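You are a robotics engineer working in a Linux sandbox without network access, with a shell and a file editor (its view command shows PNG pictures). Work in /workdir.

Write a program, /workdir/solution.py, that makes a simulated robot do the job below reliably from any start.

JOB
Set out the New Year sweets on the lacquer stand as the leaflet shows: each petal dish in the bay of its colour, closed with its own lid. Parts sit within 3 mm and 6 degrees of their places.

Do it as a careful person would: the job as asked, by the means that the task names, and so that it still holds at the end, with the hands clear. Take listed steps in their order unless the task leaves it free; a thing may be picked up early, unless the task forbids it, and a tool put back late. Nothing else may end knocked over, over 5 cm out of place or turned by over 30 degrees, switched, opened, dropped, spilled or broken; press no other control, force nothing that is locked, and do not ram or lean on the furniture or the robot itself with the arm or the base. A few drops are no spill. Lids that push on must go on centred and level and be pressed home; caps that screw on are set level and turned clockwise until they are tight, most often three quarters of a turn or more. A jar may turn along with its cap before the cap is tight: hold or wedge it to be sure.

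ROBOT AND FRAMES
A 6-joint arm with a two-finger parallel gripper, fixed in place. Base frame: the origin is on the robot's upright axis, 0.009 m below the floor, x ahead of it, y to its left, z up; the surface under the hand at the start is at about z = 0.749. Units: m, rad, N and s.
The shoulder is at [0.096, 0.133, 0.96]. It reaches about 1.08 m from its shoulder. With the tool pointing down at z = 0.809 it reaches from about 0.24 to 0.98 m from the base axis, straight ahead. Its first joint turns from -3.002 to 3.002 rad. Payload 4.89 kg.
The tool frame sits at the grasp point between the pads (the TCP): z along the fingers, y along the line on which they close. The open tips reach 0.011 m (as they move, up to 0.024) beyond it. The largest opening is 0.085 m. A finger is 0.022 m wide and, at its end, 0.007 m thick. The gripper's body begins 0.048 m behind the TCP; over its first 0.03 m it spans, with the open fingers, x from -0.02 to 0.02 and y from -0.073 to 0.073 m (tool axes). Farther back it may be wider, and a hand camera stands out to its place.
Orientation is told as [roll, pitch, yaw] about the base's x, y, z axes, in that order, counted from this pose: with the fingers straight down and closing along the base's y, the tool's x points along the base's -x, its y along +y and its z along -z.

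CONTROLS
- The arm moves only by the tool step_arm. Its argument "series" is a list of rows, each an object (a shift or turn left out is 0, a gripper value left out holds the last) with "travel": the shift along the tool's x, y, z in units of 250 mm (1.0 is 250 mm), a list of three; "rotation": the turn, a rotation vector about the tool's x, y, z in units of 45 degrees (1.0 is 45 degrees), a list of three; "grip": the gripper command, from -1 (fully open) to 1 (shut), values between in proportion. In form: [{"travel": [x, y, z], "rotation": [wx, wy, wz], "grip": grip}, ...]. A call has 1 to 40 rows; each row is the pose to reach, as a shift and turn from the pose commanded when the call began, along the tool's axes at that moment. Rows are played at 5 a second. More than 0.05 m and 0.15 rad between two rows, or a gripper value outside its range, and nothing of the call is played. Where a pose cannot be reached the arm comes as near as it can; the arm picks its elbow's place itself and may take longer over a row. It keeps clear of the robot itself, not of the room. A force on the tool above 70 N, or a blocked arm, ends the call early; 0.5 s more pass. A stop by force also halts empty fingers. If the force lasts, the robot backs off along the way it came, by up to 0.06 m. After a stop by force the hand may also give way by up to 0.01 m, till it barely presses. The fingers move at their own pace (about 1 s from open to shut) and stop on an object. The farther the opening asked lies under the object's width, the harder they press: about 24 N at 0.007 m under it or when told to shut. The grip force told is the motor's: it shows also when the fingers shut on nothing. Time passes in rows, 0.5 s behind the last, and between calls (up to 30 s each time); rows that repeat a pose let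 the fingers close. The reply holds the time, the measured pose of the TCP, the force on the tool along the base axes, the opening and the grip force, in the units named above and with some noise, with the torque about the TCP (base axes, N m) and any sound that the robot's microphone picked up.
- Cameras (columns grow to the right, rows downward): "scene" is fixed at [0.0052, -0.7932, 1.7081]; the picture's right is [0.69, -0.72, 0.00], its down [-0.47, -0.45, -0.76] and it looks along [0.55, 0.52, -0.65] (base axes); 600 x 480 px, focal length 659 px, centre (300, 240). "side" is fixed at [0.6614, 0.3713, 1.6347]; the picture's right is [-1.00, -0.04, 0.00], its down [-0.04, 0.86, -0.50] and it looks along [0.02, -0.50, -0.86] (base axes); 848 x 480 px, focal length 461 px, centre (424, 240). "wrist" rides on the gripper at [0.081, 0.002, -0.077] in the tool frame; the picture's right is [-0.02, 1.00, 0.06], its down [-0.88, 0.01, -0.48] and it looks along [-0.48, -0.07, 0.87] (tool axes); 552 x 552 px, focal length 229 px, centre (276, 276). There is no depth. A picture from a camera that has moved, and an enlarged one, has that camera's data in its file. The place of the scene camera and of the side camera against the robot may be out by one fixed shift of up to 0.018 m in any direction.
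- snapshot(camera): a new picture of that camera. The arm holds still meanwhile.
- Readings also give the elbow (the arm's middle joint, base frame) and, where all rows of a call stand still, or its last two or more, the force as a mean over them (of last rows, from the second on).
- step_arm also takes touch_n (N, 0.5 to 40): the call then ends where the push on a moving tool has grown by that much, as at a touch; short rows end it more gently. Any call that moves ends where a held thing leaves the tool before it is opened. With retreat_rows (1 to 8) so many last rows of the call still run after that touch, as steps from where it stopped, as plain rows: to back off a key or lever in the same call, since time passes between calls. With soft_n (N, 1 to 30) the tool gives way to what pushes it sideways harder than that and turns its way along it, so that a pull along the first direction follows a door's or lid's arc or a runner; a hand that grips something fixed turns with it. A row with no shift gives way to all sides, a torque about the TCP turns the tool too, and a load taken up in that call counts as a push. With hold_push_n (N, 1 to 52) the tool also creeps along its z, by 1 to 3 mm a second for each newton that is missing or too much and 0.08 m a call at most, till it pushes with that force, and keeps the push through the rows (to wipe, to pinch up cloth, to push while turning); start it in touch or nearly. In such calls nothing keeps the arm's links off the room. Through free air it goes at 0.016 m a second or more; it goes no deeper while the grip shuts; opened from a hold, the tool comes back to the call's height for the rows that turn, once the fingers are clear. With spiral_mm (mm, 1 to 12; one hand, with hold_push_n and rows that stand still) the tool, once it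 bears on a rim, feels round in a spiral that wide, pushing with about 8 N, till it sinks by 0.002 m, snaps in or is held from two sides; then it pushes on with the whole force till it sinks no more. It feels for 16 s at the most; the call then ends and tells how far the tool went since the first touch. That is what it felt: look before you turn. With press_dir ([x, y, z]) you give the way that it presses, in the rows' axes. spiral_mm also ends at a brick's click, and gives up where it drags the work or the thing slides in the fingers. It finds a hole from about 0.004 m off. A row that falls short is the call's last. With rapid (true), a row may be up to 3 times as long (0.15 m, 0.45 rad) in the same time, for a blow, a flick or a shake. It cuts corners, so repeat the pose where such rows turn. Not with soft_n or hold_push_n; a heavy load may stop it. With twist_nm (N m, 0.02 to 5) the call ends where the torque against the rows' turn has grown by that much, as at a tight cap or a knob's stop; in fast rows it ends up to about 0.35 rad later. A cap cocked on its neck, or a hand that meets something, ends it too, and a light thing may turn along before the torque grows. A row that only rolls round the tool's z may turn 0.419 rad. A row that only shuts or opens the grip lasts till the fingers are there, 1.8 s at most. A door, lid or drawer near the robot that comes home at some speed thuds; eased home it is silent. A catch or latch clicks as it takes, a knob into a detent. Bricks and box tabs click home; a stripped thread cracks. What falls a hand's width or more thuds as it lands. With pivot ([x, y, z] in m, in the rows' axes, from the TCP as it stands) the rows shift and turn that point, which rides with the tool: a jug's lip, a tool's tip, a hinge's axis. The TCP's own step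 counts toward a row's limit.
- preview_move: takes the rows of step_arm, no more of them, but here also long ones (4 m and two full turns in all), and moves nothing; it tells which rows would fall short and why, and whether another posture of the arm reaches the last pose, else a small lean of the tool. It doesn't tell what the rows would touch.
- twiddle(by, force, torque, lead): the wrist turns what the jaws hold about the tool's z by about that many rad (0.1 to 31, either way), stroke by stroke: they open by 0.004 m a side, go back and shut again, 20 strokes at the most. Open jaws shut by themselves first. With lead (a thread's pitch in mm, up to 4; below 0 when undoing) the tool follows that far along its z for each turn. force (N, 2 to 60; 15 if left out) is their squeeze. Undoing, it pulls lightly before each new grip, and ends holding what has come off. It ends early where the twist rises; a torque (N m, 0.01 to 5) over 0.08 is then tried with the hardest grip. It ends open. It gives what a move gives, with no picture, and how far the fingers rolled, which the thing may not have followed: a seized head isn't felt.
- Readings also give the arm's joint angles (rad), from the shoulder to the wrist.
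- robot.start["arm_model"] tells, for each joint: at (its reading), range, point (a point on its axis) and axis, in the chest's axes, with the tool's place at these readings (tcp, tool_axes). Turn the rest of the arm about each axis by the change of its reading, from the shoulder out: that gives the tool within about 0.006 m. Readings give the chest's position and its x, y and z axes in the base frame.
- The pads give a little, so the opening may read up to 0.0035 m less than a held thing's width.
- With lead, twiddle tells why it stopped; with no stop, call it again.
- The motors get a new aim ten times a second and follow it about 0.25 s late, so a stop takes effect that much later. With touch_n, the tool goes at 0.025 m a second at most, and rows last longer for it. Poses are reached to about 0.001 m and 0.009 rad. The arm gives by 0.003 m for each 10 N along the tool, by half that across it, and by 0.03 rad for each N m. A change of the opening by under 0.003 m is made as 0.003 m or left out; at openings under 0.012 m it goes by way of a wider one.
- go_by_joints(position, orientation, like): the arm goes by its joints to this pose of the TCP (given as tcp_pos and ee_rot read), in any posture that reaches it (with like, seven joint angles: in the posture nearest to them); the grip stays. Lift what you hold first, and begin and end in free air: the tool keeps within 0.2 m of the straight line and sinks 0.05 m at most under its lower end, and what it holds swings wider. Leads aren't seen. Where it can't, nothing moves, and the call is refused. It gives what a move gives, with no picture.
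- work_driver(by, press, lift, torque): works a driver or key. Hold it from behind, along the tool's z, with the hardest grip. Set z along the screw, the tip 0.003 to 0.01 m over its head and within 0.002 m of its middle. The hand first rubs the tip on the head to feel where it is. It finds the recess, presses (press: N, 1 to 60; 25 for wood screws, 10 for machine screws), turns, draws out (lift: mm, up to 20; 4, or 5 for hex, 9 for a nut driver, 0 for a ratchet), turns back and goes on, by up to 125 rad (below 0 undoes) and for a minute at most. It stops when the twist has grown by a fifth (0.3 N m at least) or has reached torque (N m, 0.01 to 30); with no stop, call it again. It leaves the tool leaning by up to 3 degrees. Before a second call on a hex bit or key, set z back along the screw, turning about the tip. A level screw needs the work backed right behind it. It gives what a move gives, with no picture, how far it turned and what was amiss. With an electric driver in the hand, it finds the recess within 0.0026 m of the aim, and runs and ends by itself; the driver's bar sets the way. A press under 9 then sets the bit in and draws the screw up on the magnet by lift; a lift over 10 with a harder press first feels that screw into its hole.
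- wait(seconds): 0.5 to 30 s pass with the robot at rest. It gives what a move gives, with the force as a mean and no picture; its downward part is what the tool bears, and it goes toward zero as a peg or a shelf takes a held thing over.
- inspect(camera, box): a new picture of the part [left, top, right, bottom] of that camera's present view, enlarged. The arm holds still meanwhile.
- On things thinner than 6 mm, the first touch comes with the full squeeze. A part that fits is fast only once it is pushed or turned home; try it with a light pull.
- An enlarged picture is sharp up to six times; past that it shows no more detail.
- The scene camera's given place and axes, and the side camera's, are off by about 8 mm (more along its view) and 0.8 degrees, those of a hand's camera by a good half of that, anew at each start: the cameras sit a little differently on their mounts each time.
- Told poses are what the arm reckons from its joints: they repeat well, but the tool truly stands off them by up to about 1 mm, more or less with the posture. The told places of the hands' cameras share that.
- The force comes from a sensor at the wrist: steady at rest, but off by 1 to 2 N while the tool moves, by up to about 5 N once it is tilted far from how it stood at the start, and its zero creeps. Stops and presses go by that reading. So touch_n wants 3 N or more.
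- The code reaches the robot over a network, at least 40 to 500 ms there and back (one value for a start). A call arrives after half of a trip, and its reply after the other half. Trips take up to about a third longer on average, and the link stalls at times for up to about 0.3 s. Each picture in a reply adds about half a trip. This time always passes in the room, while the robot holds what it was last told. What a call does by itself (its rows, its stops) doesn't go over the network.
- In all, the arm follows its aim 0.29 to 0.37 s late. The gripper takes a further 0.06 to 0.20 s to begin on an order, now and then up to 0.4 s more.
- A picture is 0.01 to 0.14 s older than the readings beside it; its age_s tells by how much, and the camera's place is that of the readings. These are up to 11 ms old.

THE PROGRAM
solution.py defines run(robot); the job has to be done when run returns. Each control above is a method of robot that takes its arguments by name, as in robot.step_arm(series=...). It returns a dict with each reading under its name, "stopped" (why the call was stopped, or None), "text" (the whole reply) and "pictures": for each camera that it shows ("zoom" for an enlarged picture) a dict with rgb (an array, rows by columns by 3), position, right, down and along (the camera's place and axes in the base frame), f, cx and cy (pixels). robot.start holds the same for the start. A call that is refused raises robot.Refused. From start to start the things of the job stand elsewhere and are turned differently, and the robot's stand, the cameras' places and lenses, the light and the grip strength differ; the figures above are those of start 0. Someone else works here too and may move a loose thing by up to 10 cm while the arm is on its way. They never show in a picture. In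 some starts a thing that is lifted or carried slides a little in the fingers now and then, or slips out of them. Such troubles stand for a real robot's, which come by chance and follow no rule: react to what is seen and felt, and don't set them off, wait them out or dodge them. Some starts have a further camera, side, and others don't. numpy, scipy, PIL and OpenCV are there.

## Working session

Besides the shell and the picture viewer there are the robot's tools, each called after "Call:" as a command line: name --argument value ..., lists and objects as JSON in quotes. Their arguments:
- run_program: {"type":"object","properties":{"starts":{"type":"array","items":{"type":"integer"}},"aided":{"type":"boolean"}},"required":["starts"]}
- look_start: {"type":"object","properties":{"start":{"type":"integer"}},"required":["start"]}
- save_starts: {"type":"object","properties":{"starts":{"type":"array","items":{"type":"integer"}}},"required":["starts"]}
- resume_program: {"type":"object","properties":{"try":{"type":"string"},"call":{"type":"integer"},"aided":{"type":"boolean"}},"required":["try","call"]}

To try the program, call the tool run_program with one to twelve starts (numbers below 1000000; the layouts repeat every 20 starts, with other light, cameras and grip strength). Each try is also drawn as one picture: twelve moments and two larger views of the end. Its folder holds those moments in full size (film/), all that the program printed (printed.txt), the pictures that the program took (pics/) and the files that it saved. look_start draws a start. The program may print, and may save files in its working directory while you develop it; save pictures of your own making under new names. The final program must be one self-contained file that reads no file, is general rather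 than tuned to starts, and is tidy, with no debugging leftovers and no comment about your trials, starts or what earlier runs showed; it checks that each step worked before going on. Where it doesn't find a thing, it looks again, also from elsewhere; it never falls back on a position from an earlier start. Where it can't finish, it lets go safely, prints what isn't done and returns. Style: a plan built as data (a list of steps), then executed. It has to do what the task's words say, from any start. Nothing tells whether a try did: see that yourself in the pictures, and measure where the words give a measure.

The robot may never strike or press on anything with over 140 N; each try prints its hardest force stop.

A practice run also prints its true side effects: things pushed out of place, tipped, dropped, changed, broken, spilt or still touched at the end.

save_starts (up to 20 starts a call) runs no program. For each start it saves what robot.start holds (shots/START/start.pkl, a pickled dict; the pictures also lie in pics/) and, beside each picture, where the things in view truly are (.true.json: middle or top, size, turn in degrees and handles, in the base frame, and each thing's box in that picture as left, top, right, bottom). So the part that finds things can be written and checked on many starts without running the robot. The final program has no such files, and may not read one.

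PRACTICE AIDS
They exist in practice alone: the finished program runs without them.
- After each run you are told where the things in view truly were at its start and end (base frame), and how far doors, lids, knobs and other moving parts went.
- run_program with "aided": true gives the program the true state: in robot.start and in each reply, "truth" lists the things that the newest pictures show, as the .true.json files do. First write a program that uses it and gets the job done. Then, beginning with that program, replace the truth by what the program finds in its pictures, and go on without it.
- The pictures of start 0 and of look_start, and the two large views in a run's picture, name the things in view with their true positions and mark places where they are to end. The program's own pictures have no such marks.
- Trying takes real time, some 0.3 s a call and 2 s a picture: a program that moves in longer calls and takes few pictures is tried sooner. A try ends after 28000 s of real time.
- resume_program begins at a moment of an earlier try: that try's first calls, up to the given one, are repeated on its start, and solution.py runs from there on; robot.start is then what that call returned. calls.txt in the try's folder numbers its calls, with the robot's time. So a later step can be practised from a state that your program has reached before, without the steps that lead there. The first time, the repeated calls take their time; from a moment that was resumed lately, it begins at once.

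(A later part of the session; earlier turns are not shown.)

```bash
cd /workdir && wc -l src/*.py && cat src/1_shapes.py src/2_vision.py
```

```text
  174 src/1_shapes.py
  236 src/2_vision.py
  122 src/3_robot.py
  443 src/4_job.py
  975 total
"""Sets out the New Year sweets: each petal dish in the bay of its colour, then each lid on its dish.

Things are found and measured by fitting their edges to the hand camera's pictures; colour only
names them. The stand is the target on which that camera is calibrated, and it gives the height of
the table and the size of the set. Poses are 4 x 4 matrices. A part's own frame lies under the
middle of its outline, with x from the pointed to the round end.
"""
from dataclasses import dataclass
from itertools import product
from typing import NamedTuple

import cv2
import numpy as np
from numpy.linalg import inv, norm
from scipy import fft
from scipy.optimize import least_squares, linear_sum_assignment
from scipy.spatial.transform import Rotation

MM = 0.001
DEG = np.pi / 180
UP = np.array([0.0, 0.0, 1.0])

# The set's proportions, in units of 1/83 of a dish's length. The unit itself is measured.
HALF_PETAL = [(41.5, 0.0), (38.4, 12.9), (29.7, 22.7), (17.0, 27.2), (3.9, 25.4), (-36.0, 9.2), (-41.5, 3.8)]
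DISH_FOOT, DISH_TOP, RIM_WIDTH = 1.65, 37.8, 2.2
PLUG_TOP, LID_EDGE_TOP, LID_TOP, LID_BEVEL = 6.55, 9.8, 14.1, 5.3
KNOB_X, KNOB_RADIUS, KNOB_TOP = 7.3, 7.8, 32.0
FLOWER_X, FLOWER_TOP, FLOWER_SPREAD, FLOWER_LEAF, FLOWER_DOT = -16.35, 14.45, 3.75, 2.75, 1.4
DECK_TOP, RING_TOP, BAY_TOP = 16.5, 20.75, 27.1
STAND_RADIUS, RING_WIDTH = 137.8, 3.4
BAY_RADIUS, BAY_INSIDE, BAY_OUTSIDE = 80.45, 2.25, 4.65
DOT_CIRCLE, DOT_RADIUS, DOT_TOP = 109.3, 2.65, 17.05
BAY_ANGLES = np.arange(5) * 72 * DEG


# ---------------------------------------------------------------- geometry

def frame(position=(0, 0, 0), yaw=0.0, turn=(0, 0, 0)):
    """The pose at a position, turned by yaw about z and then by a rotation vector."""
    pose = np.eye(4)
    pose[:3, :3] = (Rotation.from_rotvec(turn) * Rotation.from_rotvec(yaw * UP)).as_matrix()
    pose[:3, 3] = position
    return pose


def transform(pose, points):
    return np.asarray(points) @ pose[:3, :3].T + pose[:3, 3]


def raised(pose, height):
    return frame(height * UP) @ pose


def yaw_of(pose):
    return np.arctan2(pose[1, 0], pose[0, 0])


def tilt_of(pose):
    return np.arccos(np.clip(pose[2, 2], -1, 1))


def apart(first, second):
    """The distance and the angle between two poses."""
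    step = inv(first) @ second
    return norm(step[:3, 3]), Rotation.from_matrix(step[:3, :3]).magnitude()


def box(xs, ys, zs):
    return np.array(list(product(xs, ys, zs)))


def at_height(outline, *heights):
    return np.vstack([np.c_[outline, np.full(len(outline), z)] for z in heights])


def circle(radius, centre=(0, 0), count=12):
    angles = np.arange(count) * 2 * np.pi / count
    return np.c_[np.cos(angles), np.sin(angles)] * radius + centre


def petal(grow=0.0):
    """The corners of the petal outline, anticlockwise, with its sides moved outward by grow."""
    half = np.array(HALF_PETAL)
    corners = np.vstack([half, half[:0:-1] * [1, -1]])
    sides = np.roll(corners, -1, axis=0) - corners
    after = sides[:, ::-1] * [1, -1] / norm(sides, axis=1, keepdims=True)
    before = np.roll(after, 1, axis=0)
    return corners + grow * (before + after) / (1 + (before * after).sum(axis=1, keepdims=True))


def flower():
    """The outline of the flower that is printed on a lid."""
    leaves = np.repeat(90 * DEG + BAY_ANGLES, 6)
    around = leaves + np.tile(np.linspace(-80, 80, 6), 5) * DEG
    return (FLOWER_SPREAD * np.c_[np.cos(leaves), np.sin(leaves)]
            + FLOWER_LEAF * np.c_[np.cos(around), np.sin(around)] + [FLOWER_X, 0])


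class Edges(NamedTuple):
    """Points on a thing's edges. One shows only where its `facing` points toward the camera."""
    points: np.ndarray
    tangents: np.ndarray
    facing: np.ndarray

    def scaled(self, unit):
        return self._replace(points=self.points * unit)


def loop(outline, height, spacing, facing=90):
    """The edges along a closed, level outline; they face outward and up by so many degrees."""
    points, tangents = [], []
    for start, end in zip(outline, np.roll(outline, -1, axis=0)):
        count = max(1, round(norm(end - start) / spacing))
        points += [start + (end - start) * (k + 0.5) / count for k in range(count)]
        tangents += [(end - start) / norm(end - start)] * count
    tangents = at_height(np.array(tangents), 0)
    return Edges(at_height(np.array(points), height), tangents,
                 np.cos(facing * DEG) * np.cross(tangents, UP) + np.sin(facing * DEG) * UP)


def joined(loops):
    return Edges(*map(np.concatenate, zip(*loops)))


def bay_rims(grow):
    outline = at_height(petal(grow) + [BAY_RADIUS, 0], 0)
    return [loop(transform(frame(yaw=angle), outline)[:, :2], BAY_TOP, 4) for angle in BAY_ANGLES]


def stand_edges():
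    dots = [loop(circle(DOT_RADIUS, centre), DOT_TOP, 4) for centre in -circle(DOT_CIRCLE, count=5)]
    rings = [loop(circle(STAND_RADIUS - inset, count=64), RING_TOP, 20) for inset in (0, RING_WIDTH)]
    return joined(bay_rims(BAY_OUTSIDE) + bay_rims(BAY_INSIDE) + dots + rings)


EDGES = {
    "stand": stand_edges(),
    "dish": joined([loop(petal(), DISH_TOP, 2), loop(petal(-RIM_WIDTH), DISH_TOP, 3),
                    loop(petal(), DISH_FOOT, 3, facing=-7)]),
    "lid": joined([loop(petal(), PLUG_TOP, 2, facing=-20), loop(petal(), LID_EDGE_TOP, 2, facing=50),
                   loop(petal(-LID_BEVEL), LID_TOP, 4), loop(flower(), FLOWER_TOP, 2),
                   loop(circle(FLOWER_DOT, (FLOWER_X, 0), 8), FLOWER_TOP, 2)]),
}

# The level outlines by which things are searched for.
OUTLINES = {
    "stand": joined(bay_rims(BAY_OUTSIDE - 1) + [loop(circle(STAND_RADIUS - 3, count=128), BAY_TOP, 20)]),
    "dish": joined([loop(petal(0.5), DISH_TOP, 2), loop(petal(-3), DISH_TOP, 2)]),
    "lid": loop(petal(), LID_EDGE_TOP - 1, 2),
}

# The corners of the convex blocks that a part is made of.
BLOCKS = {
    "dish": [at_height(petal(), 0, DISH_TOP)],
    "lid": [at_height(petal(), 0, LID_TOP), at_height(circle(KNOB_RADIUS + 1, (KNOB_X, 0)), LID_TOP, KNOB_TOP)],
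}


def fingertip(gap):
    """How far the fingers reach beyond the TCP: they swing on links as they open."""
    return np.sqrt(0.057 ** 2 - (gap / 2 - 0.005) ** 2) - 0.0325


def hand_blocks(gap):
    """The fingers, their links and the gripper's body as convex blocks in the tool frame."""
    tip, half = fingertip(gap), gap / 2
    finger = np.vstack([box((-0.012, 0.012), (half - 0.001, half + 0.009), [tip]),
                        box((-0.012, 0.012), (half - 0.001, half + 0.017), [tip - 0.02, tip - 0.04])])
    links = np.vstack([box((-0.02, 0.02), (half + 0.001, half + 0.034), [tip - 0.039]),
                       box((-0.02, 0.02), (0.006, 0.075), [-0.06])])
    body = np.vstack([box((-0.02, 0.02), (-0.03, 0.03), [-0.047]), box((-0.04, 0.04), (-0.075, 0.075), [-0.066])])
    return [finger, finger * [1, -1, 1], links, links * [1, -1, 1], body]


# ---------------------------------------------------------------- pictures

def sample(image, pixels, mode=cv2.INTER_LINEAR, outside=0):
    """The image's values at a list or a grid of pixels."""
    grid = np.asarray(pixels, np.float32)
    values = cv2.remap(image, grid if grid.ndim == 3 else grid[None], None, mode, borderValue=outside)
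    return values if grid.ndim == 3 else values[0]


def edge_tensor(rgb, blur):
    """The xx, xy and yy products of the colour gradient."""
    smooth = cv2.GaussianBlur(rgb, (0, 0), blur)
    gx, gy = cv2.Sobel(smooth, -1, 1, 0, scale=1 / 8), cv2.Sobel(smooth, -1, 0, 1, scale=1 / 8)
    return np.dstack([(gx * gx).sum(axis=2), (gx * gy).sum(axis=2), (gy * gy).sum(axis=2)])


class View:
    """A picture with its camera, and a mask of what is known to be in the way."""

    def __init__(self, picture, correction=np.eye(4)):
        self.told = frame(picture["position"])
        self.told[:3, :3] = Rotation.from_matrix(np.c_[picture["right"], picture["down"], picture["along"]]).as_matrix()
        self.camera = self.told @ correction
        self.focal = picture["f"]
        self.middle = np.array([picture["cx"], picture["cy"]]) - 0.5
        self.rgb = np.asarray(picture["rgb"], np.float32)
        self.tensor = edge_tensor(self.rgb, 0.9)
        self.covered = np.zeros(self.rgb.shape[:2], np.uint8)

    def project(self, points, camera=None):
        local = transform(inv(self.camera if camera is None else camera), points)
        return self.middle + self.focal * local[..., :2] / np.maximum(local[..., 2:], 0.005)

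    def cover(self, pose, blocks):
        for block in blocks:
            hull = cv2.convexHull(self.project(transform(pose, block)).round().astype(np.int32))
            cv2.fillConvexPoly(self.covered, hull, 1)
            cv2.polylines(self.covered, [hull], True, 1, 5)

    def shows(self, pixels):
        return sample(self.covered, pixels, cv2.INTER_NEAREST, outside=1) == 0

    def colours(self, points):
        pixels = self.project(points)
        return sample(self.rgb, pixels)[self.shows(pixels)]


class Matches(NamedTuple):
    """Edge points of a thing, each with the picture's edge that it was paired with."""
    view: View
    points: np.ndarray
    pixels: np.ndarray
    across: np.ndarray      # normals in the picture, in metres per pixel
    looked_for: int

    def misses(self, pose, camera=None):
        return ((self.view.project(transform(pose, self.points), camera) - self.pixels) * self.across).sum(axis=1)


def match_edges(view, edges, pose, reach):
    """Pairs each edge point that shows with a clear edge of the picture within about `reach` metres."""
    points = transform(pose, edges.points)
    rays = view.camera[:3, 3] - points
    pixels = view.project(points)
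    shown = ((edges.facing @ pose[:3, :3].T * rays).sum(axis=1) > 0) & view.shows(pixels)
    along = view.project(transform(pose, edges.points + MM * edges.tangents)) - pixels
    normals = along[:, ::-1] * [1, -1] / (norm(along, axis=1, keepdims=True) + 1e-9)
    pixel_size = np.maximum(-rays @ view.camera[:3, 2], 0.005) / view.focal
    spread = np.maximum(reach / pixel_size, 1.0)
    steps = np.linspace(-2.5, 2.5, 41)
    rake = pixels[:, None] + (normals * spread[:, None])[:, None] * steps[:, None]
    xx, xy, yy = np.moveaxis(sample(view.tensor, rake, cv2.INTER_CUBIC), 2, 0)
    nx, ny = normals.T[:, :, None]
    crossing = xx * nx ** 2 + 2 * xy * nx * ny + yy * ny ** 2
    strength = np.sqrt(np.maximum(crossing, 0))
    left, mid, right = strength[:, :-2], strength[:, 1:-1], strength[:, 2:]
    peaks = (mid > left) & (mid >= right) & (mid > 1.5) & (crossing > 0.85 * (xx + yy))[:, 1:-1]
    merit = peaks * mid / (mid + 8) * np.exp(-steps[1:-1] ** 2 / 2)
    rows = np.flatnonzero(shown & peaks.any(axis=1))
    best = merit[rows].argmax(axis=1)
    left, mid, right = left[rows, best], mid[rows, best], right[rows, best]
    shift = (steps[best + 1] + (steps[1] - steps[0]) * (right - left) / (4 * mid - 2 * left - 2 * right + 1e-6))
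    return Matches(view, edges.points[rows], pixels[rows] + normals[rows] * (shift * spread[rows])[:, None],
                   normals[rows] * pixel_size[rows, None], int(shown.sum()))


class Fit(NamedTuple):
    pose: np.ndarray
    support: float          # the share of the edges looked for that lie where the pose puts them
    slack: np.ndarray       # its columns are changes of the pose that move the edges by about a millimetre


# How far a fit may shift along, and turn about, the thing's own axes.
LEVEL = np.array([0.05, 0.05, 1e-7, 1e-6, 1e-6, 0.3])
UPRIGHT = np.array([0.05, 0.05, 0.05, 1e-6, 1e-6, 0.3])
FREE = np.array([0.05, 0.05, 0.05, 0.3, 0.3, 0.3])


def changed(pose, change):
    return pose @ frame(change[:3], turn=change[3:])


def fit_edges(views, edges, guess, freedom):
    """Moves a thing from the guess until its edges lie on the nearest ones of the pictures."""
    def misses(change):
        pose = changed(guess, change)
        return np.concatenate([m.misses(pose) for m in matches])

    change = np.zeros(6)
    for reach in np.array([2, 1.5, 1.5, 1, 0.7, 0.5, 0.35]) * MM:
        matches = [match_edges(view, edges, changed(guess, change), reach) for view in views]
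        pixel_sizes = np.concatenate([norm(m.across, axis=1) for m in matches])
        if len(pixel_sizes) < 20:
            return Fit(guess, 0.0, np.zeros((6, 6)))
        noise = 0.5 * np.maximum(reach, pixel_sizes)
        now = misses(change)
        slopes = np.array([(misses(change + 1e-6 * axis) - now) / 1e-6 for axis in np.eye(6)]) * freedom[:, None]
        for _ in range(3):
            weighted = slopes / (noise ** 2 + now ** 2)
            change -= freedom * np.linalg.solve(weighted @ slopes.T + np.eye(6), weighted @ now + change / freedom)
            now = misses(change)
    on_edge = np.abs(now) < np.maximum(0.3 * MM, 0.7 * pixel_sizes)
    stiffness = slopes @ slopes.T / (len(now) * MM ** 2) + np.eye(6)
    return Fit(changed(guess, change), on_edge.sum() / max(sum(m.looked_for for m in matches), 60),
               freedom[:, None] * np.linalg.cholesky(inv(stiffness)))


def best_fit(views, edges, guesses, freedom, hops=12):
    """The best fit from several guesses. Small hops free it where it has caught on a neighbouring edge."""
    best = max((fit_edges(views, edges, guess, freedom) for guess in guesses), key=lambda fit: fit.support)
    for hop in np.random.default_rng(0).normal(0, 0.8, (hops, 6)):
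        if best.support > 0.92:
            break
        fit = fit_edges(views, edges, changed(best.pose, best.slack @ hop), freedom)
        if fit.support > best.support:
            best = fit
    return best


def edge_map(views, plane, half, step):
    """The pictures' edges laid onto a plane: a complex number a cell, with twice the gradient's angle."""
    count = fft.next_fast_len(int(2 * half / step))
    ticks = (np.arange(count) - count // 2) * step
    cells = transform(plane, np.dstack([*np.meshgrid(ticks, ticks), np.zeros((count, count))]))
    total, weights = np.zeros((count, count), np.complex64), np.zeros((count, count), np.float32)
    for view in views:
        rays = view.camera[:3, 3] - cells
        steepness = rays @ plane[:3, 2] / norm(rays, axis=2)
        pixels = view.project(cells)
        blur = 0.4 * step * view.focal / norm(view.camera[:3, 3] - plane[:3, 3])
        xx, xy, yy = np.moveaxis(edge_tensor(sample(cv2.GaussianBlur(view.rgb, (0, 0), blur), pixels), 0.6), 2, 0)
        weight = cv2.erode(view.shows(pixels).astype(np.uint8), np.ones((5, 5))) * np.clip(4 * steepness - 1, 0, 1)
        total += weight * (xx - yy + 2j * xy) / (xx + yy + cv2.GaussianBlur(xx + yy, (0, 0), 2) + 20)
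        weights += weight
    return total / np.maximum(weights, 1), ticks


def search(views, outline, base, half, step, yaws, count=1):
    """The best poses for an outline that stands on the xy plane of `base`, as (score, pose) pairs."""
    field, ticks = edge_map(views, base @ frame(outline.points[0, 2] * UP), half, step)
    spectrum = fft.fft2(field)
    spots = (outline.points[:, 0] + 1j * outline.points[:, 1]) / step
    normals = outline.tangents[:, 1] - 1j * outline.tangents[:, 0]
    scores, turns = np.zeros(field.shape, np.float32), np.zeros(field.shape)
    for yaw in yaws:
        turned = np.round(spots * np.exp(1j * yaw))
        stamp = np.zeros_like(field)
        np.add.at(stamp, (turned.imag.astype(int), turned.real.astype(int)), (normals * np.exp(1j * yaw)) ** 2)
        score = fft.ifft2(spectrum * fft.fft2(stamp).conj()).real / len(spots)
        turns[score > scores] = yaw
        scores = np.maximum(scores, score)
    found = []
    for _ in range(count):
        row, column = np.unravel_index(scores.argmax(), scores.shape)
        found.append((float(scores[row, column]), base @ frame((ticks[column], ticks[row], 0), turns[row, column])))
        cv2.circle(scores, (int(column), int(row)), round(0.03 / step), 0, -1)
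    return found


def search_stand(view, near, half, step, units):
    """The score, pose and unit of the likeliest stand; its yaw is good to a fifth of a turn only."""
    yaws = np.arange(0, 72 * DEG, step / 0.07)
    found = [(*search([view], OUTLINES["stand"].scaled(unit), frame(near), half, step, yaws)[0], unit)
             for unit in units]
    return max(found, key=lambda entry: entry[0])


def turned_like(stand, other):
    """The stand's pose, turned by whole bays to lie as nearly as it can like the other."""
    return stand @ frame(yaw=round(yaw_of(inv(stand) @ other) / BAY_ANGLES[1]) * BAY_ANGLES[1])


def calibrate(views, stand, unit):
    """Refines the stand's pose and the unit; also gives the camera's correction and the worst view's support."""
    edges = EDGES["stand"].scaled(unit)
    matches = []
    for view in views:
        _, guess, seeming = search_stand(view, stand[:3, 3], 0.18, 1.2 * MM, unit * np.linspace(0.96, 1.04, 9))
        sight = guess[:3, 3] - view.camera[:3, 3]
        guesses = [frame(sight * (unit / seeming - 1 + error)) @ turned_like(guess, stand) for error in (-0.02, 0, 0.02)]
        fit = best_fit([view], edges, [best_fit([view], edges, guesses, UPRIGHT).pose], FREE)
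        matches.append(match_edges(view, edges, fit.pose, 0.5 * MM))

    def unpack(values):
        return frame(values[:3], values[3]), np.diag([values[4]] * 3 + [1]), frame(values[5:8], turn=values[8:])

    def misses(values):
        pose, growth, correction = unpack(values)
        return [m.misses(pose @ growth, m.view.told @ correction) for m in matches]

    first = np.r_[stand[:3, 3], yaw_of(stand), 1, np.zeros(6)]
    best = least_squares(lambda values: np.concatenate(misses(values)) / MM, first,
                         loss="soft_l1", f_scale=0.3, x_scale="jac").x
    support = min((np.abs(miss) < 0.7 * MM).sum() / max(m.looked_for, 60) for miss, m in zip(misses(best), matches))
    stand, _, correction = unpack(best)
    return stand, unit * best[4], correction, support


# Each colour's share of green, and its share of red less that of blue.
COLOURS = {"white": (0.338, 0.02), "blue": (0.30, -0.28), "green": (0.435, -0.02),
           "yellow": (0.40, 0.37), "pink": (0.27, 0.12)}
COLOUR_SPREAD = (0.015, 0.06)
COLOUR_SPOTS = {"bay": loop(petal(-5), DECK_TOP, 3).points,
                "dish": loop(petal(-RIM_WIDTH / 2), DISH_TOP, 3).points,
                "lid": loop(petal(-LID_BEVEL / 2), (LID_EDGE_TOP + LID_TOP) / 2, 3).points}


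def colour_misfits(views, points):
    """How unlike each of the COLOURS these points look; all zero where they don't show."""
    rgb = np.vstack([view.colours(points) for view in views]) + 1
    if len(rgb) < 10:
        return np.zeros(len(COLOURS))
    red, green, blue = np.median(rgb / rgb.sum(axis=1, keepdims=True), axis=0)
    return norm((np.array(list(COLOURS.values())) - (green, red - blue)) / COLOUR_SPREAD, axis=1)
```

```bash
cd /workdir && cat src/3_robot.py src/4_job.py
```

```text
# ---------------------------------------------------------------- the robot

HAND_DOWN = np.diag([-1.0, 1.0, -1.0, 1.0])
WIDEST = 0.085


class Trouble(Exception):
    """A step did not work as it should."""


class Arm:
    """Moves the tool to poses in the base frame, and tells which poses it can reach."""

    def __init__(self, robot):
        self.robot = robot
        model = robot.start["arm_model"]
        points, axes = np.array(model["point"]), np.array(model["axis"])
        self.base = robot.start["chest position"] + points[0]
        self.length = sum(norm(np.cross(points[b] - points[a], axes[1])) for a, b in ((1, 3), (3, 4)))
        self.side_link = (points[6] - points[0]) @ axes[1]
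        self.wrist_link = abs((points[6] - points[5]) @ axes[5])
        self.hand_link = (model["tcp"] - points[5]) @ axes[6]
        self.roll_limit = model["range"][6][1]
        self.read(robot.start)

    def read(self, reply):
        self.pose = frame(reply["tcp_pos"], turn=Rotation.from_euler("xyz", reply["ee_rot"]).as_rotvec()) @ HAND_DOWN
        self.gap = reply["finger_gap"]
        self.force = np.array(reply.get("mean force", reply["wrist_force"]))

    def polar(self, point):
        """A point's bearing and distance from the first joint."""
        x, y = point[:2] - self.base[:2]
        return np.arctan2(y, x), np.hypot(x, y)

    def posture(self, pose):
        """The reach to spare at a pose, and the angles of the first and of the last joint."""
        along = pose[:3, 2]
        wrist = pose[:3, 3] - self.hand_link * along
        bearing, distance = self.polar(wrist)
        swing = bearing - np.arcsin(min(self.side_link / distance, 1))
        side = np.array([-np.sin(swing), np.cos(swing), 0])
        out = np.cross(along, side) / norm(np.cross(along, side))
        spare = self.length - norm(wrist - self.base - self.side_link * side - self.wrist_link * out)
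        return spare, swing, np.arctan2(np.cross(pose[:3, 0], out) @ along, -pose[:3, 0] @ out)

    def reaches(self, pose):
        spare, _, roll = self.posture(pose)
        return spare > 0.008 and abs(roll) < self.roll_limit - 0.2

    def play(self, steps, gap=None, **stops):
        """Plays poses that are given from the tool as it stands. Returns why it stopped early, if it did."""
        grip = {} if gap is None else {"grip": float(np.clip(1 - 2 * gap / WIDEST, -1, 1))}
        rows = [{"travel": (step[:3, 3] / 0.25).tolist(),
                 "rotation": (Rotation.from_matrix(step[:3, :3]).as_rotvec() / (45 * DEG)).tolist(), **grip}
                for step in steps]
        reply = self.robot.step_arm(series=rows, **stops)
        self.read(reply)
        return reply["stopped"]

    def move(self, target, gap=None):
        """An eased straight move through free air; the hand turns the way round that its joint allows."""
        step = inv(self.pose) @ target
        lean = Rotation.align_vectors(step[:3, 2], UP)[0]
        twist = (lean.inv() * Rotation.from_matrix(step[:3, :3])).as_rotvec()[2]
        _, swing, roll = np.subtract(self.posture(target), self.posture(self.pose))
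        twist += 2 * np.pi * round((roll - swing - twist) / (2 * np.pi))
        rows = max(norm(step[:3, 3]) / 0.04, np.hypot(twist, lean.magnitude()) / 0.14)
        share = 1.0 if rows < 21 else 0.5
        speeds = np.r_[1 / 3, 2 / 3, np.ones(max(int(rows * share) - 1, 0)), 2 / 3, 1 / 3, 0]
        stopped = self.play([frame(t * step[:3, 3], t * twist, t * lean.as_rotvec())
                             for t in share * speeds.cumsum() / speeds.sum()], gap)
        if stopped:
            raise Trouble(f"a move ended early ({stopped})")
        if share < 1:
            self.move(target)

    def feel(self, target, force, stride):
        """A slow straight move, `stride` a row, that ends at a touch. Returns whether it ended early."""
        step = inv(self.pose) @ target
        turn = Rotation.from_matrix(step[:3, :3]).as_rotvec()
        count = int(np.clip(norm(step[:3, 3]) / stride, 2, 40))
        shares = np.arange(1, count + 1) / count
        return bool(self.play([frame(t * step[:3, 3], turn=t * turn) for t in shares], touch_n=force))

    def grip(self, gap):
        self.play([np.eye(4)] * 3, gap)

    def rest(self):
        """Stands still for a moment; returns the mean upward force on the tool."""
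        self.read(self.robot.wait(seconds=0.5))
        return self.force[2]


class HandCamera:
    def __init__(self, robot, arm):
        self.robot, self.arm = robot, arm
        self.lens = View(robot.start["pictures"]["wrist"])
        self.mount = inv(arm.pose) @ self.lens.told
        self.correction = np.eye(4)
        self.block = transform(self.mount, box((-0.024, 0.024), (-0.024, 0.024), (-0.035, 0.005)))

    def pose(self):
        return self.arm.pose @ self.mount @ self.correction

    def tool_in(self, view):
        return view.told @ inv(self.mount)

    def look(self, points=None):
        """A new picture, enlarged to the given points."""
        if points is None:
            picture = self.robot.snapshot(camera="wrist")["pictures"]["wrist"]
        else:
            pixels, size = self.lens.project(points, self.pose()), np.array(self.lens.covered.shape[::-1])
            low = np.clip(pixels.min(axis=0), 0, size - 60)
            high = np.clip(pixels.max(axis=0), low + 60, size)
            picture = self.robot.inspect(camera="wrist", box=[int(v) for v in (*low, *high)])["pictures"]["zoom"]
        view = View(picture, self.correction)
        view.cover(self.tool_in(view), hand_blocks(self.arm.gap))
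        return view


# ---------------------------------------------------------------- the job

TABLE_GUESS = 0.749         # only aims the first look; the stand tells the true height
LOOKOUT_HEIGHT = 0.33       # over the table: higher than the leaflet
SURE = 0.72                 # the support from which a fit is believed
FULL_TURN = np.arange(0, 360, 4) * DEG


@dataclass
class Part:
    kind: str
    colour: str
    pose: np.ndarray = None     # where it was last seen
    lost: bool = True
    seat: np.ndarray = None     # its pose on the stand, once it is seen to sit there

    def __str__(self):
        return f"the {self.colour} {self.kind}"


def outside(corners, points):
    """How far the points lie outside the convex hull of the corners, seen from above."""
    hull = cv2.convexHull(corners[:, :2].astype(np.float32))[:, 0]
    sides = np.roll(hull, -1, axis=0) - hull
    normals = sides[:, ::-1] * [1, -1] / norm(sides, axis=1, keepdims=True)
    return (points[:, :2] @ normals.T - (normals * hull).sum(axis=1))[:, norm(sides, axis=1) > 1e-4].max(axis=1)


class Job:
    def __init__(self, robot):
        self.robot = robot
        self.arm = Arm(robot)
        self.eye = HandCamera(robot, self.arm)
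        self.parts = {(kind, colour): Part(kind, colour) for kind in BLOCKS for colour in COLOURS}
        self.table, self.unit = TABLE_GUESS, MM
        self.stand, self.bays = None, {}
        self.known_ground = self.arm.base[None]
        self.held, self.hold = None, None       # the part in the hand, and its pose in the tool frame

    # ---- what is where

    def blocks(self, kind):
        return [block * self.unit for block in BLOCKS[kind]]

    def edges(self, kind):
        return EDGES[kind].scaled(self.unit)

    def around(self, pose, radius, top=DISH_TOP):
        """Points round a thing, to enlarge a picture to."""
        return transform(pose, at_height(circle(radius, count=16), 0, top) * self.unit)

    def standing(self, but=None):
        """The parts whose place is known, each with its pose."""
        return [(part, part.pose if part.seat is None else self.stand @ part.seat)
                for part in self.parts.values() if not part.lost and part is not self.held and part is not but]

    def goal(self, part):
        """The pose in which a part is to end."""
        if part.kind == "dish":
            return self.stand @ raised(self.bays[part.colour], DECK_TOP * self.unit)
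        return self.stand @ raised(self.parts["dish", part.colour].seat, (DISH_TOP - PLUG_TOP) * self.unit)

    def misfits(self, views, kind, pose):
        return colour_misfits(views, transform(pose, COLOUR_SPOTS[kind] * self.unit))

    def colour_of(self, view, kind, pose):
        return list(COLOURS)[self.misfits([view], kind, pose).argmin()]

    # ---- getting about

    def lookout(self, bearing, distance):
        """A high pose from which the camera sees the table at that bearing and distance."""
        spot = frame(self.arm.base * [1, 1, 0], bearing)
        return spot @ frame((np.clip(distance, 0.4, 0.72), 0, self.table + LOOKOUT_HEIGHT),
                            turn=(0, -8 * DEG if distance > 0.72 else 0, 0)) @ HAND_DOWN

    def aloft(self, pose, load=()):
        """The pose, shifted up or down to where the hand and its load pass over the whole set."""
        tops = [transform(place, np.vstack(self.blocks(part.kind)))[:, 2].max() for part, place in self.standing()]
        top = max(tops + [self.table + (DECK_TOP + DISH_TOP) * self.unit])
        lowest = transform(pose, np.vstack([*hand_blocks(0.01), self.eye.block, *load]))[:, 2].min()
        return raised(pose, top + 0.02 - lowest)

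    def load(self):
        return [transform(self.hold, block) for block in self.blocks(self.held.kind)] if self.held else []

    def rise(self):
        clear = self.aloft(self.arm.pose, self.load())
        if clear[2, 3] > self.arm.pose[2, 3] + 0.004:
            self.arm.move(clear)

    def travel(self, pose, gap=None):
        self.rise()
        self.arm.move(pose, gap)

    def overlook(self, point):
        """Goes to a lookout over the point, unless it already lies well in view."""
        ray = point - self.eye.pose()[:3, 3]
        ahead, aside, down = ray @ self.arm.pose[:3, :3] * [-1, 1, 1]
        if not (down > 0.3 and -0.1 < ahead / down < 0.5 and abs(aside / down) < 0.45):
            self.travel(self.lookout(*self.arm.polar(point)))

    # ---- the stand

    def find_stand(self):
        """Spots the stand in any camera, moving the arm for other views if need be, and measures it."""
        views = [View(picture) for picture in self.robot.start["pictures"].values()]
        self.arm.move(raised(self.arm.pose, max(self.table + LOOKOUT_HEIGHT - self.arm.pose[2, 3], 0)))
        for bearing in (0, 0.6, 1.2, -0.6, -1.2, 0):
            spotted = [search_stand(view, (0.55, 0, self.table), 0.9, 4 * MM, np.arange(0.78, 1.17, 0.03) * MM)
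                       for view in views]
            score, pose, _ = max(spotted, key=lambda entry: entry[0])
            if score > 0.28 and self.measure_stand(pose[:3, 3]):
                return
            self.arm.move(self.lookout(bearing, 0.55))
            views = [self.eye.look(), View(self.robot.snapshot(camera="scene")["pictures"]["scene"])]
        raise Trouble("the stand was not found")

    def measure_stand(self, near):
        """Views the stand from several sides, which also calibrates the camera; names its bays."""
        self.arm.move(self.lookout(*self.arm.polar(near)))
        views = [self.eye.look(self.around(frame(near), STAND_RADIUS + 50))]
        _, pose, unit = search_stand(views[0], near, 0.24, 1.5 * MM, np.arange(0.76, 1.18, 0.015) * MM)
        if best_fit(views, EDGES["stand"].scaled(unit), [pose], UPRIGHT).support < 0.45:
            return False
        bearing, _ = self.arm.polar(pose[:3, 3])
        for roll, pitch, yaw, ahead, aside in ((25, 0, 0, -0.02, -0.12), (0, 0, -100, -0.02, 0), (0, 20, 0, 0.03, 0),
                                               (0, -15, 0, -0.12, 0), (0, 0, 100, -0.02, 0), (-25, 0, 0, -0.02, 0.12)):
            turn = Rotation.from_euler("xyz", (roll * DEG, pitch * DEG, 0)).as_rotvec()
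            camera = frame(pose[:3, 3], bearing + yaw * DEG) @ frame((ahead, aside, 0.24), turn=turn)
            self.arm.move(camera @ HAND_DOWN @ frame(-self.eye.mount[:3, 3]))
            self.arm.rest()
            views.append(self.eye.look(self.around(pose, STAND_RADIUS + 15)))
        stand, unit, correction, support = calibrate(views, pose, unit)
        if support < SURE:
            return False
        self.stand, self.table, self.unit, self.eye.correction = stand, stand[2, 3], unit, correction
        for view in views:
            view.camera = view.told @ correction
        bays = [frame(yaw=angle) @ frame((BAY_RADIUS * unit, 0, 0)) for angle in BAY_ANGLES]
        _, order = linear_sum_assignment(np.array([self.misfits(views, "bay", stand @ bay) for bay in bays]).T)
        self.bays = {colour: bays[index] for colour, index in zip(COLOURS, order)}
        return True

    def fit_stand(self, view, guess):
        """Takes the stand's pose from a picture, if it lies about at the guess."""
        before = view.covered.copy()
        view.cover(self.eye.tool_in(view), self.load())
        for part, pose in self.standing():
            view.cover(pose if part.seat is None else guess @ part.seat, self.blocks(part.kind))
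        fit = best_fit([view], self.edges("stand"), [guess], UPRIGHT)
        view.covered = before
        if fit.support > SURE:
            self.stand = fit.pose
        return fit.support > SURE

    def find_stand_again(self):
        """Finds a stand that has been moved; the colours tell which way round it is."""
        def unlikeness(stand):
            total = 0.0
            for index, (colour, bay) in enumerate(self.bays.items()):
                layers = [("bay", bay)] + [(kind, self.parts[kind, colour].seat) for kind in ("dish", "lid")]
                kind, seat = [layer for layer in layers if layer[1] is not None][-1]
                total += self.misfits([view], kind, stand @ seat)[index]
            return total

        bearing, distance = self.arm.polar(self.stand[:3, 3])
        for swing, out in ((0, 0.1), (0.15, 0.15), (-0.15, 0.05)):
            self.travel(self.lookout(bearing + swing, min(distance + out, 0.72)))
            view = self.eye.look(self.around(self.stand, STAND_RADIUS + 110))
            view.cover(self.eye.tool_in(view), self.load())
            _, pose, _ = search_stand(view, self.stand[:3, 3], 0.3, 1.5 * MM, [self.unit])
            pose = min((pose @ frame(yaw=angle) for angle in BAY_ANGLES), key=unlikeness)
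            if self.fit_stand(self.eye.look(self.around(pose, STAND_RADIUS + 5)), pose):
                return
        raise Trouble("the stand is no longer to be seen")

    # ---- finding parts

    def note(self, part, pose):
        part.pose, part.lost, part.seat = pose, False, None
        self.known_ground = np.vstack([self.known_ground, transform(pose, self.blocks(part.kind)[0])])

    def fit_on_table(self, view, kind, near):
        (_, guess), = search([view], OUTLINES[kind].scaled(self.unit), frame((*near[:2], self.table)),
                             0.08, MM, FULL_TURN)
        return best_fit([view], self.edges(kind), [guess], UPRIGHT)

    def fit_askew(self, view, kind, guess):
        """The fit of a part that may have shifted and tipped a little from the guess."""
        fit = best_fit([view], self.edges(kind), [guess], FREE)
        if fit.support > 0.85:
            return fit
        tips = np.array([-10, 0, 10]) * DEG
        planes = [guess @ frame((0, 0, sink), turn=(roll, pitch, 0))
                  for sink, roll, pitch in product((-0.008, 0, 0.008), tips, tips)]
        found = [search([view], OUTLINES[kind].scaled(self.unit), plane, 0.07, MM, np.arange(-21, 22, 3) * DEG)[0]
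                 for plane in planes]
        return best_fit([view], self.edges(kind), [fit.pose] + [pose for _, pose in found], FREE)

    def scan(self, lookouts, middle, half):
        """Looks from these poses for parts on the table, then closely at each likely spot."""
        views = []
        for pose in lookouts:
            self.travel(pose, WIDEST)
            views.append(self.eye.look())
        spots = []
        for kind in BLOCKS:
            found = search(views, OUTLINES[kind].scaled(self.unit), frame((*middle[:2], self.table)),
                           half, 2 * MM, FULL_TURN, 16)
            spots += [(kind, pose) for score, pose in found
                      if score > 0.3 and apart(pose, self.stand)[0] > STAND_RADIUS * self.unit][:8]
        for kind, pose in sorted(spots, key=lambda spot: -self.arm.polar(spot[1][:3, 3])[0]):
            self.overlook(pose[:3, 3])
            view = self.eye.look(self.around(pose, 60))
            fit = self.fit_on_table(view, kind, pose[:3, 3])
            if fit.support > SURE:
                self.note(self.parts[kind, self.colour_of(view, kind, fit.pose)], fit.pose)

    def survey(self):
        """Finds all parts; where one is missing, it looks again from other places."""
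        bearing, _ = self.arm.polar(self.stand[:3, 3])
        for places in ([(0.55, 0.48), (0, 0.48), (-0.55, 0.48), (-0.45, 0.8), (0, 0.8), (0.45, 0.8)],
                       [(0.8, 0.8), (0.9, 0.45), (0.25, 0.62), (-0.25, 0.62), (-0.9, 0.45), (-0.8, 0.8)]):
            self.scan([self.lookout(bearing + swing, out) for swing, out in places], self.stand[:3, 3], 0.68)
            if not any(part.lost for part in self.parts.values()):
                return

    def find_again(self, part):
        if part.pose is not None:
            bearing, distance = self.arm.polar(part.pose[:3, 3])
            self.scan([self.lookout(bearing + swing, distance) for swing in (-0.12, 0.12)], part.pose[:3, 3], 0.25)
        if part.lost:
            self.survey()
        if part.lost:
            raise Trouble("it is nowhere to be seen")

    # ---- picking

    def opening(self, kind):
        """The width by which a part is held, and the gap at which the fingers pass it."""
        width = 2 * self.unit * (petal()[:, 1].max() if kind == "dish" else KNOB_RADIUS)
        return width, width + 0.014

    def grasps(self, kind):
        """Poses of the tool in a part's frame, each with its cost: across a dish's round end, or on a knob."""
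        if kind == "dish":
            middle, lowest, twists = 14, BAY_TOP - DECK_TOP + 6, (-21, 21, 0, -159, 159, 180)
        else:
            middle, lowest, twists = KNOB_X, LID_TOP + 3, range(-150, 181, 30)
        tip = fingertip(self.opening(kind)[0])
        for twist, lean in product(np.array(twists) * DEG, np.arange(-30, 31, 5) * DEG):
            height = lowest * self.unit + 0.008 * np.cos(lean) + 0.01 * abs(np.sin(lean))
            pads = frame((middle * self.unit, 0, height), twist) @ frame(turn=(0, lean, 0))
            cost = max(abs(twist), 21 * DEG if kind == "dish" else 0) ** 2 / 4 + 12 * abs(lean)
            yield cost, pads @ frame((0, 0, tip - 0.008)) @ HAND_DOWN

    def clearance(self, part, tool):
        """The room between the open hand and everything but the part itself.

        Beyond the ground on which the set was seen, something like the leaflet may slope upward.
        """
        hand = transform(tool, np.vstack([*hand_blocks(self.opening(part.kind)[1]), self.eye.block]))
        stand = self.around(self.stand, STAND_RADIUS + 3, RING_TOP)
        things = [stand] + [transform(pose, block) for other, pose in self.standing(but=part)
                            for block in self.blocks(other.kind)]
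        room = [np.maximum(outside(thing, hand), hand[:, 2] - thing[:, 2].max()) for thing in things]
        beyond = outside(np.vstack([self.known_ground, stand]), hand) - 0.01
        room += [hand[:, 2] - self.table, (hand[:, 2] - self.table) * np.cos(60 * DEG) - beyond * np.sin(60 * DEG)]
        return np.min(room)

    def choose_grasp(self, part):
        """The grasp that is in reach at both ends of the way and leaves the most room."""
        options = []
        for cost, grasp in self.grasps(part.kind):
            ends = [part.pose @ grasp, self.goal(part) @ grasp]
            load = [transform(inv(grasp), block) for block in self.blocks(part.kind)]
            if all(self.arm.reaches(end) and self.arm.reaches(self.aloft(end, load)) for end in ends):
                options.append((cost + sum(max(0.004 - self.clearance(part, end), 0) for end in ends) / (2 * MM), grasp))
        if not options:
            raise Trouble("it is out of reach")
        return min(options, key=lambda option: option[0])[1]

    def sight(self, part):
        """Measures a loose part from where the hand is; returns whether it lay as expected."""
        view = self.eye.look(self.around(part.pose, 58))
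        fit = best_fit([view], self.edges(part.kind), [part.pose], UPRIGHT)
        if fit.support < 0.85:
            fit = max(fit, self.fit_on_table(view, part.kind, part.pose[:3, 3]), key=lambda found: found.support)
        if fit.support < SURE or self.colour_of(view, part.kind, fit.pose) != part.colour:
            part.lost = True
            raise Trouble("it is not where it was")
        distance, angle = apart(part.pose, fit.pose)
        self.note(part, fit.pose)
        return distance < 0.006 and angle < 5 * DEG

    def pick(self, part):
        width, gap = self.opening(part.kind)
        for _ in range(4):
            grasp = self.choose_grasp(part)
            self.travel(self.aloft(part.pose @ grasp), gap)
            if self.sight(part):
                break
        else:
            raise Trouble("it does not stay in one place")
        self.arm.move(part.pose @ raised(grasp, 0.03))
        if self.arm.feel(part.pose @ grasp, 5, 0.004):
            raise Trouble("the fingers met something on the way down")
        if not self.sight(part):
            raise Trouble("it moved as the hand came down")
        if apart(self.arm.pose, part.pose @ grasp)[0] > MM:
            self.arm.feel(part.pose @ grasp, 5, MM)
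        self.arm.grip(0)
        if abs(self.arm.gap - width) > 0.005:
            raise Trouble("the fingers did not close on it")
        self.held, self.hold = part, inv(self.arm.pose) @ part.pose
        self.measure_hold()

    def measure_hold(self):
        """Sees how the part lies in the fingers now."""
        kind = self.held.kind
        view = self.eye.look(transform(self.arm.pose @ self.hold, at_height(petal(10), 0, DISH_TOP) * self.unit))
        tool = self.eye.tool_in(view)
        fit = self.fit_askew(view, kind, tool @ self.hold)
        if fit.support < SURE:
            raise Trouble("it is not to be made out in the fingers")
        self.hold = inv(tool) @ fit.pose

    # ---- placing

    def line_up(self, part, height):
        """Brings the held part to that height over its goal, by pictures of both."""
        for _ in range(6):
            if not self.fit_stand(self.eye.look(self.around(self.goal(part), 110)), self.stand):
                self.find_stand_again()
                self.travel(self.aloft(self.goal(part) @ inv(self.hold), self.load()))
                continue
            self.measure_hold()
            wanted = raised(self.goal(part), height)
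            foot = at_height(petal(), 0) * self.unit
            misses = transform(self.arm.pose @ self.hold, foot) - transform(wanted, foot)
            if norm(misses * [1, 1, 0.4], axis=1).max() < 0.6 * MM:
                return
            if misses[:, 2].mean() > 0.01 and norm(misses[:, :2], axis=1).max() > 0.008:
                self.arm.move(self.aloft(wanted @ inv(self.hold), self.load()))
            self.arm.move(wanted @ inv(self.hold))
        raise Trouble("it could not be lined up")

    def press_home(self, part):
        """Lowers the held part until it bears; returns whether it then lies at its full depth."""
        home = self.goal(part) @ inv(self.hold)
        unloaded = self.arm.rest()
        self.arm.feel(raised(home, -0.004), 6, 1.2 * MM)
        push = self.arm.rest() - unloaded
        return push > 2 and self.arm.pose[2, 3] - home[2, 3] < 1.5 * MM

    def place(self, part):
        depth = (BAY_TOP - DECK_TOP if part.kind == "dish" else PLUG_TOP) * self.unit
        for _ in range(3):
            self.travel(self.aloft(self.goal(part) @ inv(self.hold), self.load()))
            self.line_up(part, depth + 0.005)
            if self.press_home(part):
                self.let_go()
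                return
        raise Trouble("it does not go home")

    def let_go(self):
        part, self.held = self.held, None
        self.note(part, self.arm.pose @ self.hold)
        self.arm.grip(self.opening(part.kind)[1])
        self.rise()

    def check_seat(self, part):
        """Sees that a part sits level and at full depth in its place, and notes just how."""
        part.pose = self.goal(part)
        part.seat = inv(self.stand) @ part.pose
        if not self.fit_stand(self.eye.look(self.around(part.pose, 110)), self.stand):
            self.find_stand_again()
        goal = self.goal(part)
        view = self.eye.look(self.around(goal, 55))
        edges = self.edges(part.kind)
        above_bay = edges.points[:, 2] > DISH_FOOT * self.unit + MM
        fit = best_fit([view], Edges(*(column[above_bay] for column in edges)), [goal], FREE)
        outline = OUTLINES[part.kind].scaled(self.unit).points
        misses = transform(fit.pose, outline) - transform(goal, outline)
        if fit.support < SURE or np.abs(misses).max() > 2 * MM or self.colour_of(view, part.kind, fit.pose) != part.colour:
            self.note(part, fit.pose)
            part.lost = fit.support < SURE
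            raise Trouble("it does not sit right")
        shift = transform(fit.pose, outline[0] * UP) - transform(goal, outline[0] * UP)
        part.seat = inv(self.stand) @ frame(goal[:3, 3] + shift * [1, 1, 0], yaw_of(fit.pose))

    def free_hand(self):
        """Leaves the hand empty and clear; a part that it still holds goes back where it came from."""
        part = self.held
        if part and self.arm.gap > self.opening(part.kind)[0] / 2:
            back = part.pose @ inv(self.hold)
            self.travel(self.aloft(back, self.load()))
            self.arm.feel(raised(back, -0.005), 4, 2 * MM)
            self.let_go()
            return
        if part:
            self.held, part.pose, part.lost = None, self.arm.pose @ self.hold, True
        self.arm.grip(min(self.arm.gap + 0.008, WIDEST))
        self.rise()

    def set_out(self, kind, colour):
        """Brings one part to its place, starting afresh after any mishap."""
        part = self.parts[kind, colour]
        if kind == "lid" and self.parts["dish", colour].seat is None:
            return
        for _ in range(6):
            try:
                if part.lost:
                    self.find_again(part)
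                self.pick(part)
                self.place(part)
                self.check_seat(part)
                return
            except Trouble as trouble:
                print(f"Setting out {part}: {trouble}.")
                self.free_hand()

    def withdraw(self):
        self.travel(self.lookout(self.arm.polar(self.arm.pose[:3, 3])[0], 0.45), WIDEST)


def make_plan():
    """The leaflet's steps: the stand, then the five dishes, then the five lids."""
    return ([(Job.find_stand,), (Job.survey,)]
            + [(Job.set_out, kind, colour) for kind in ("dish", "lid") for colour in COLOURS]
            + [(Job.withdraw,)])


def run(robot):
    job = Job(robot)
    try:
        for step, *details in make_plan():
            step(job, *details)
    except (Trouble, robot.Refused) as trouble:
        print(f"Stopped: {trouble}.")
    undone = [str(part) for part in job.parts.values() if part.seat is None]
    print("Not set out: " + ", ".join(undone) + "." if undone else "All five dishes are set out and closed.")
```

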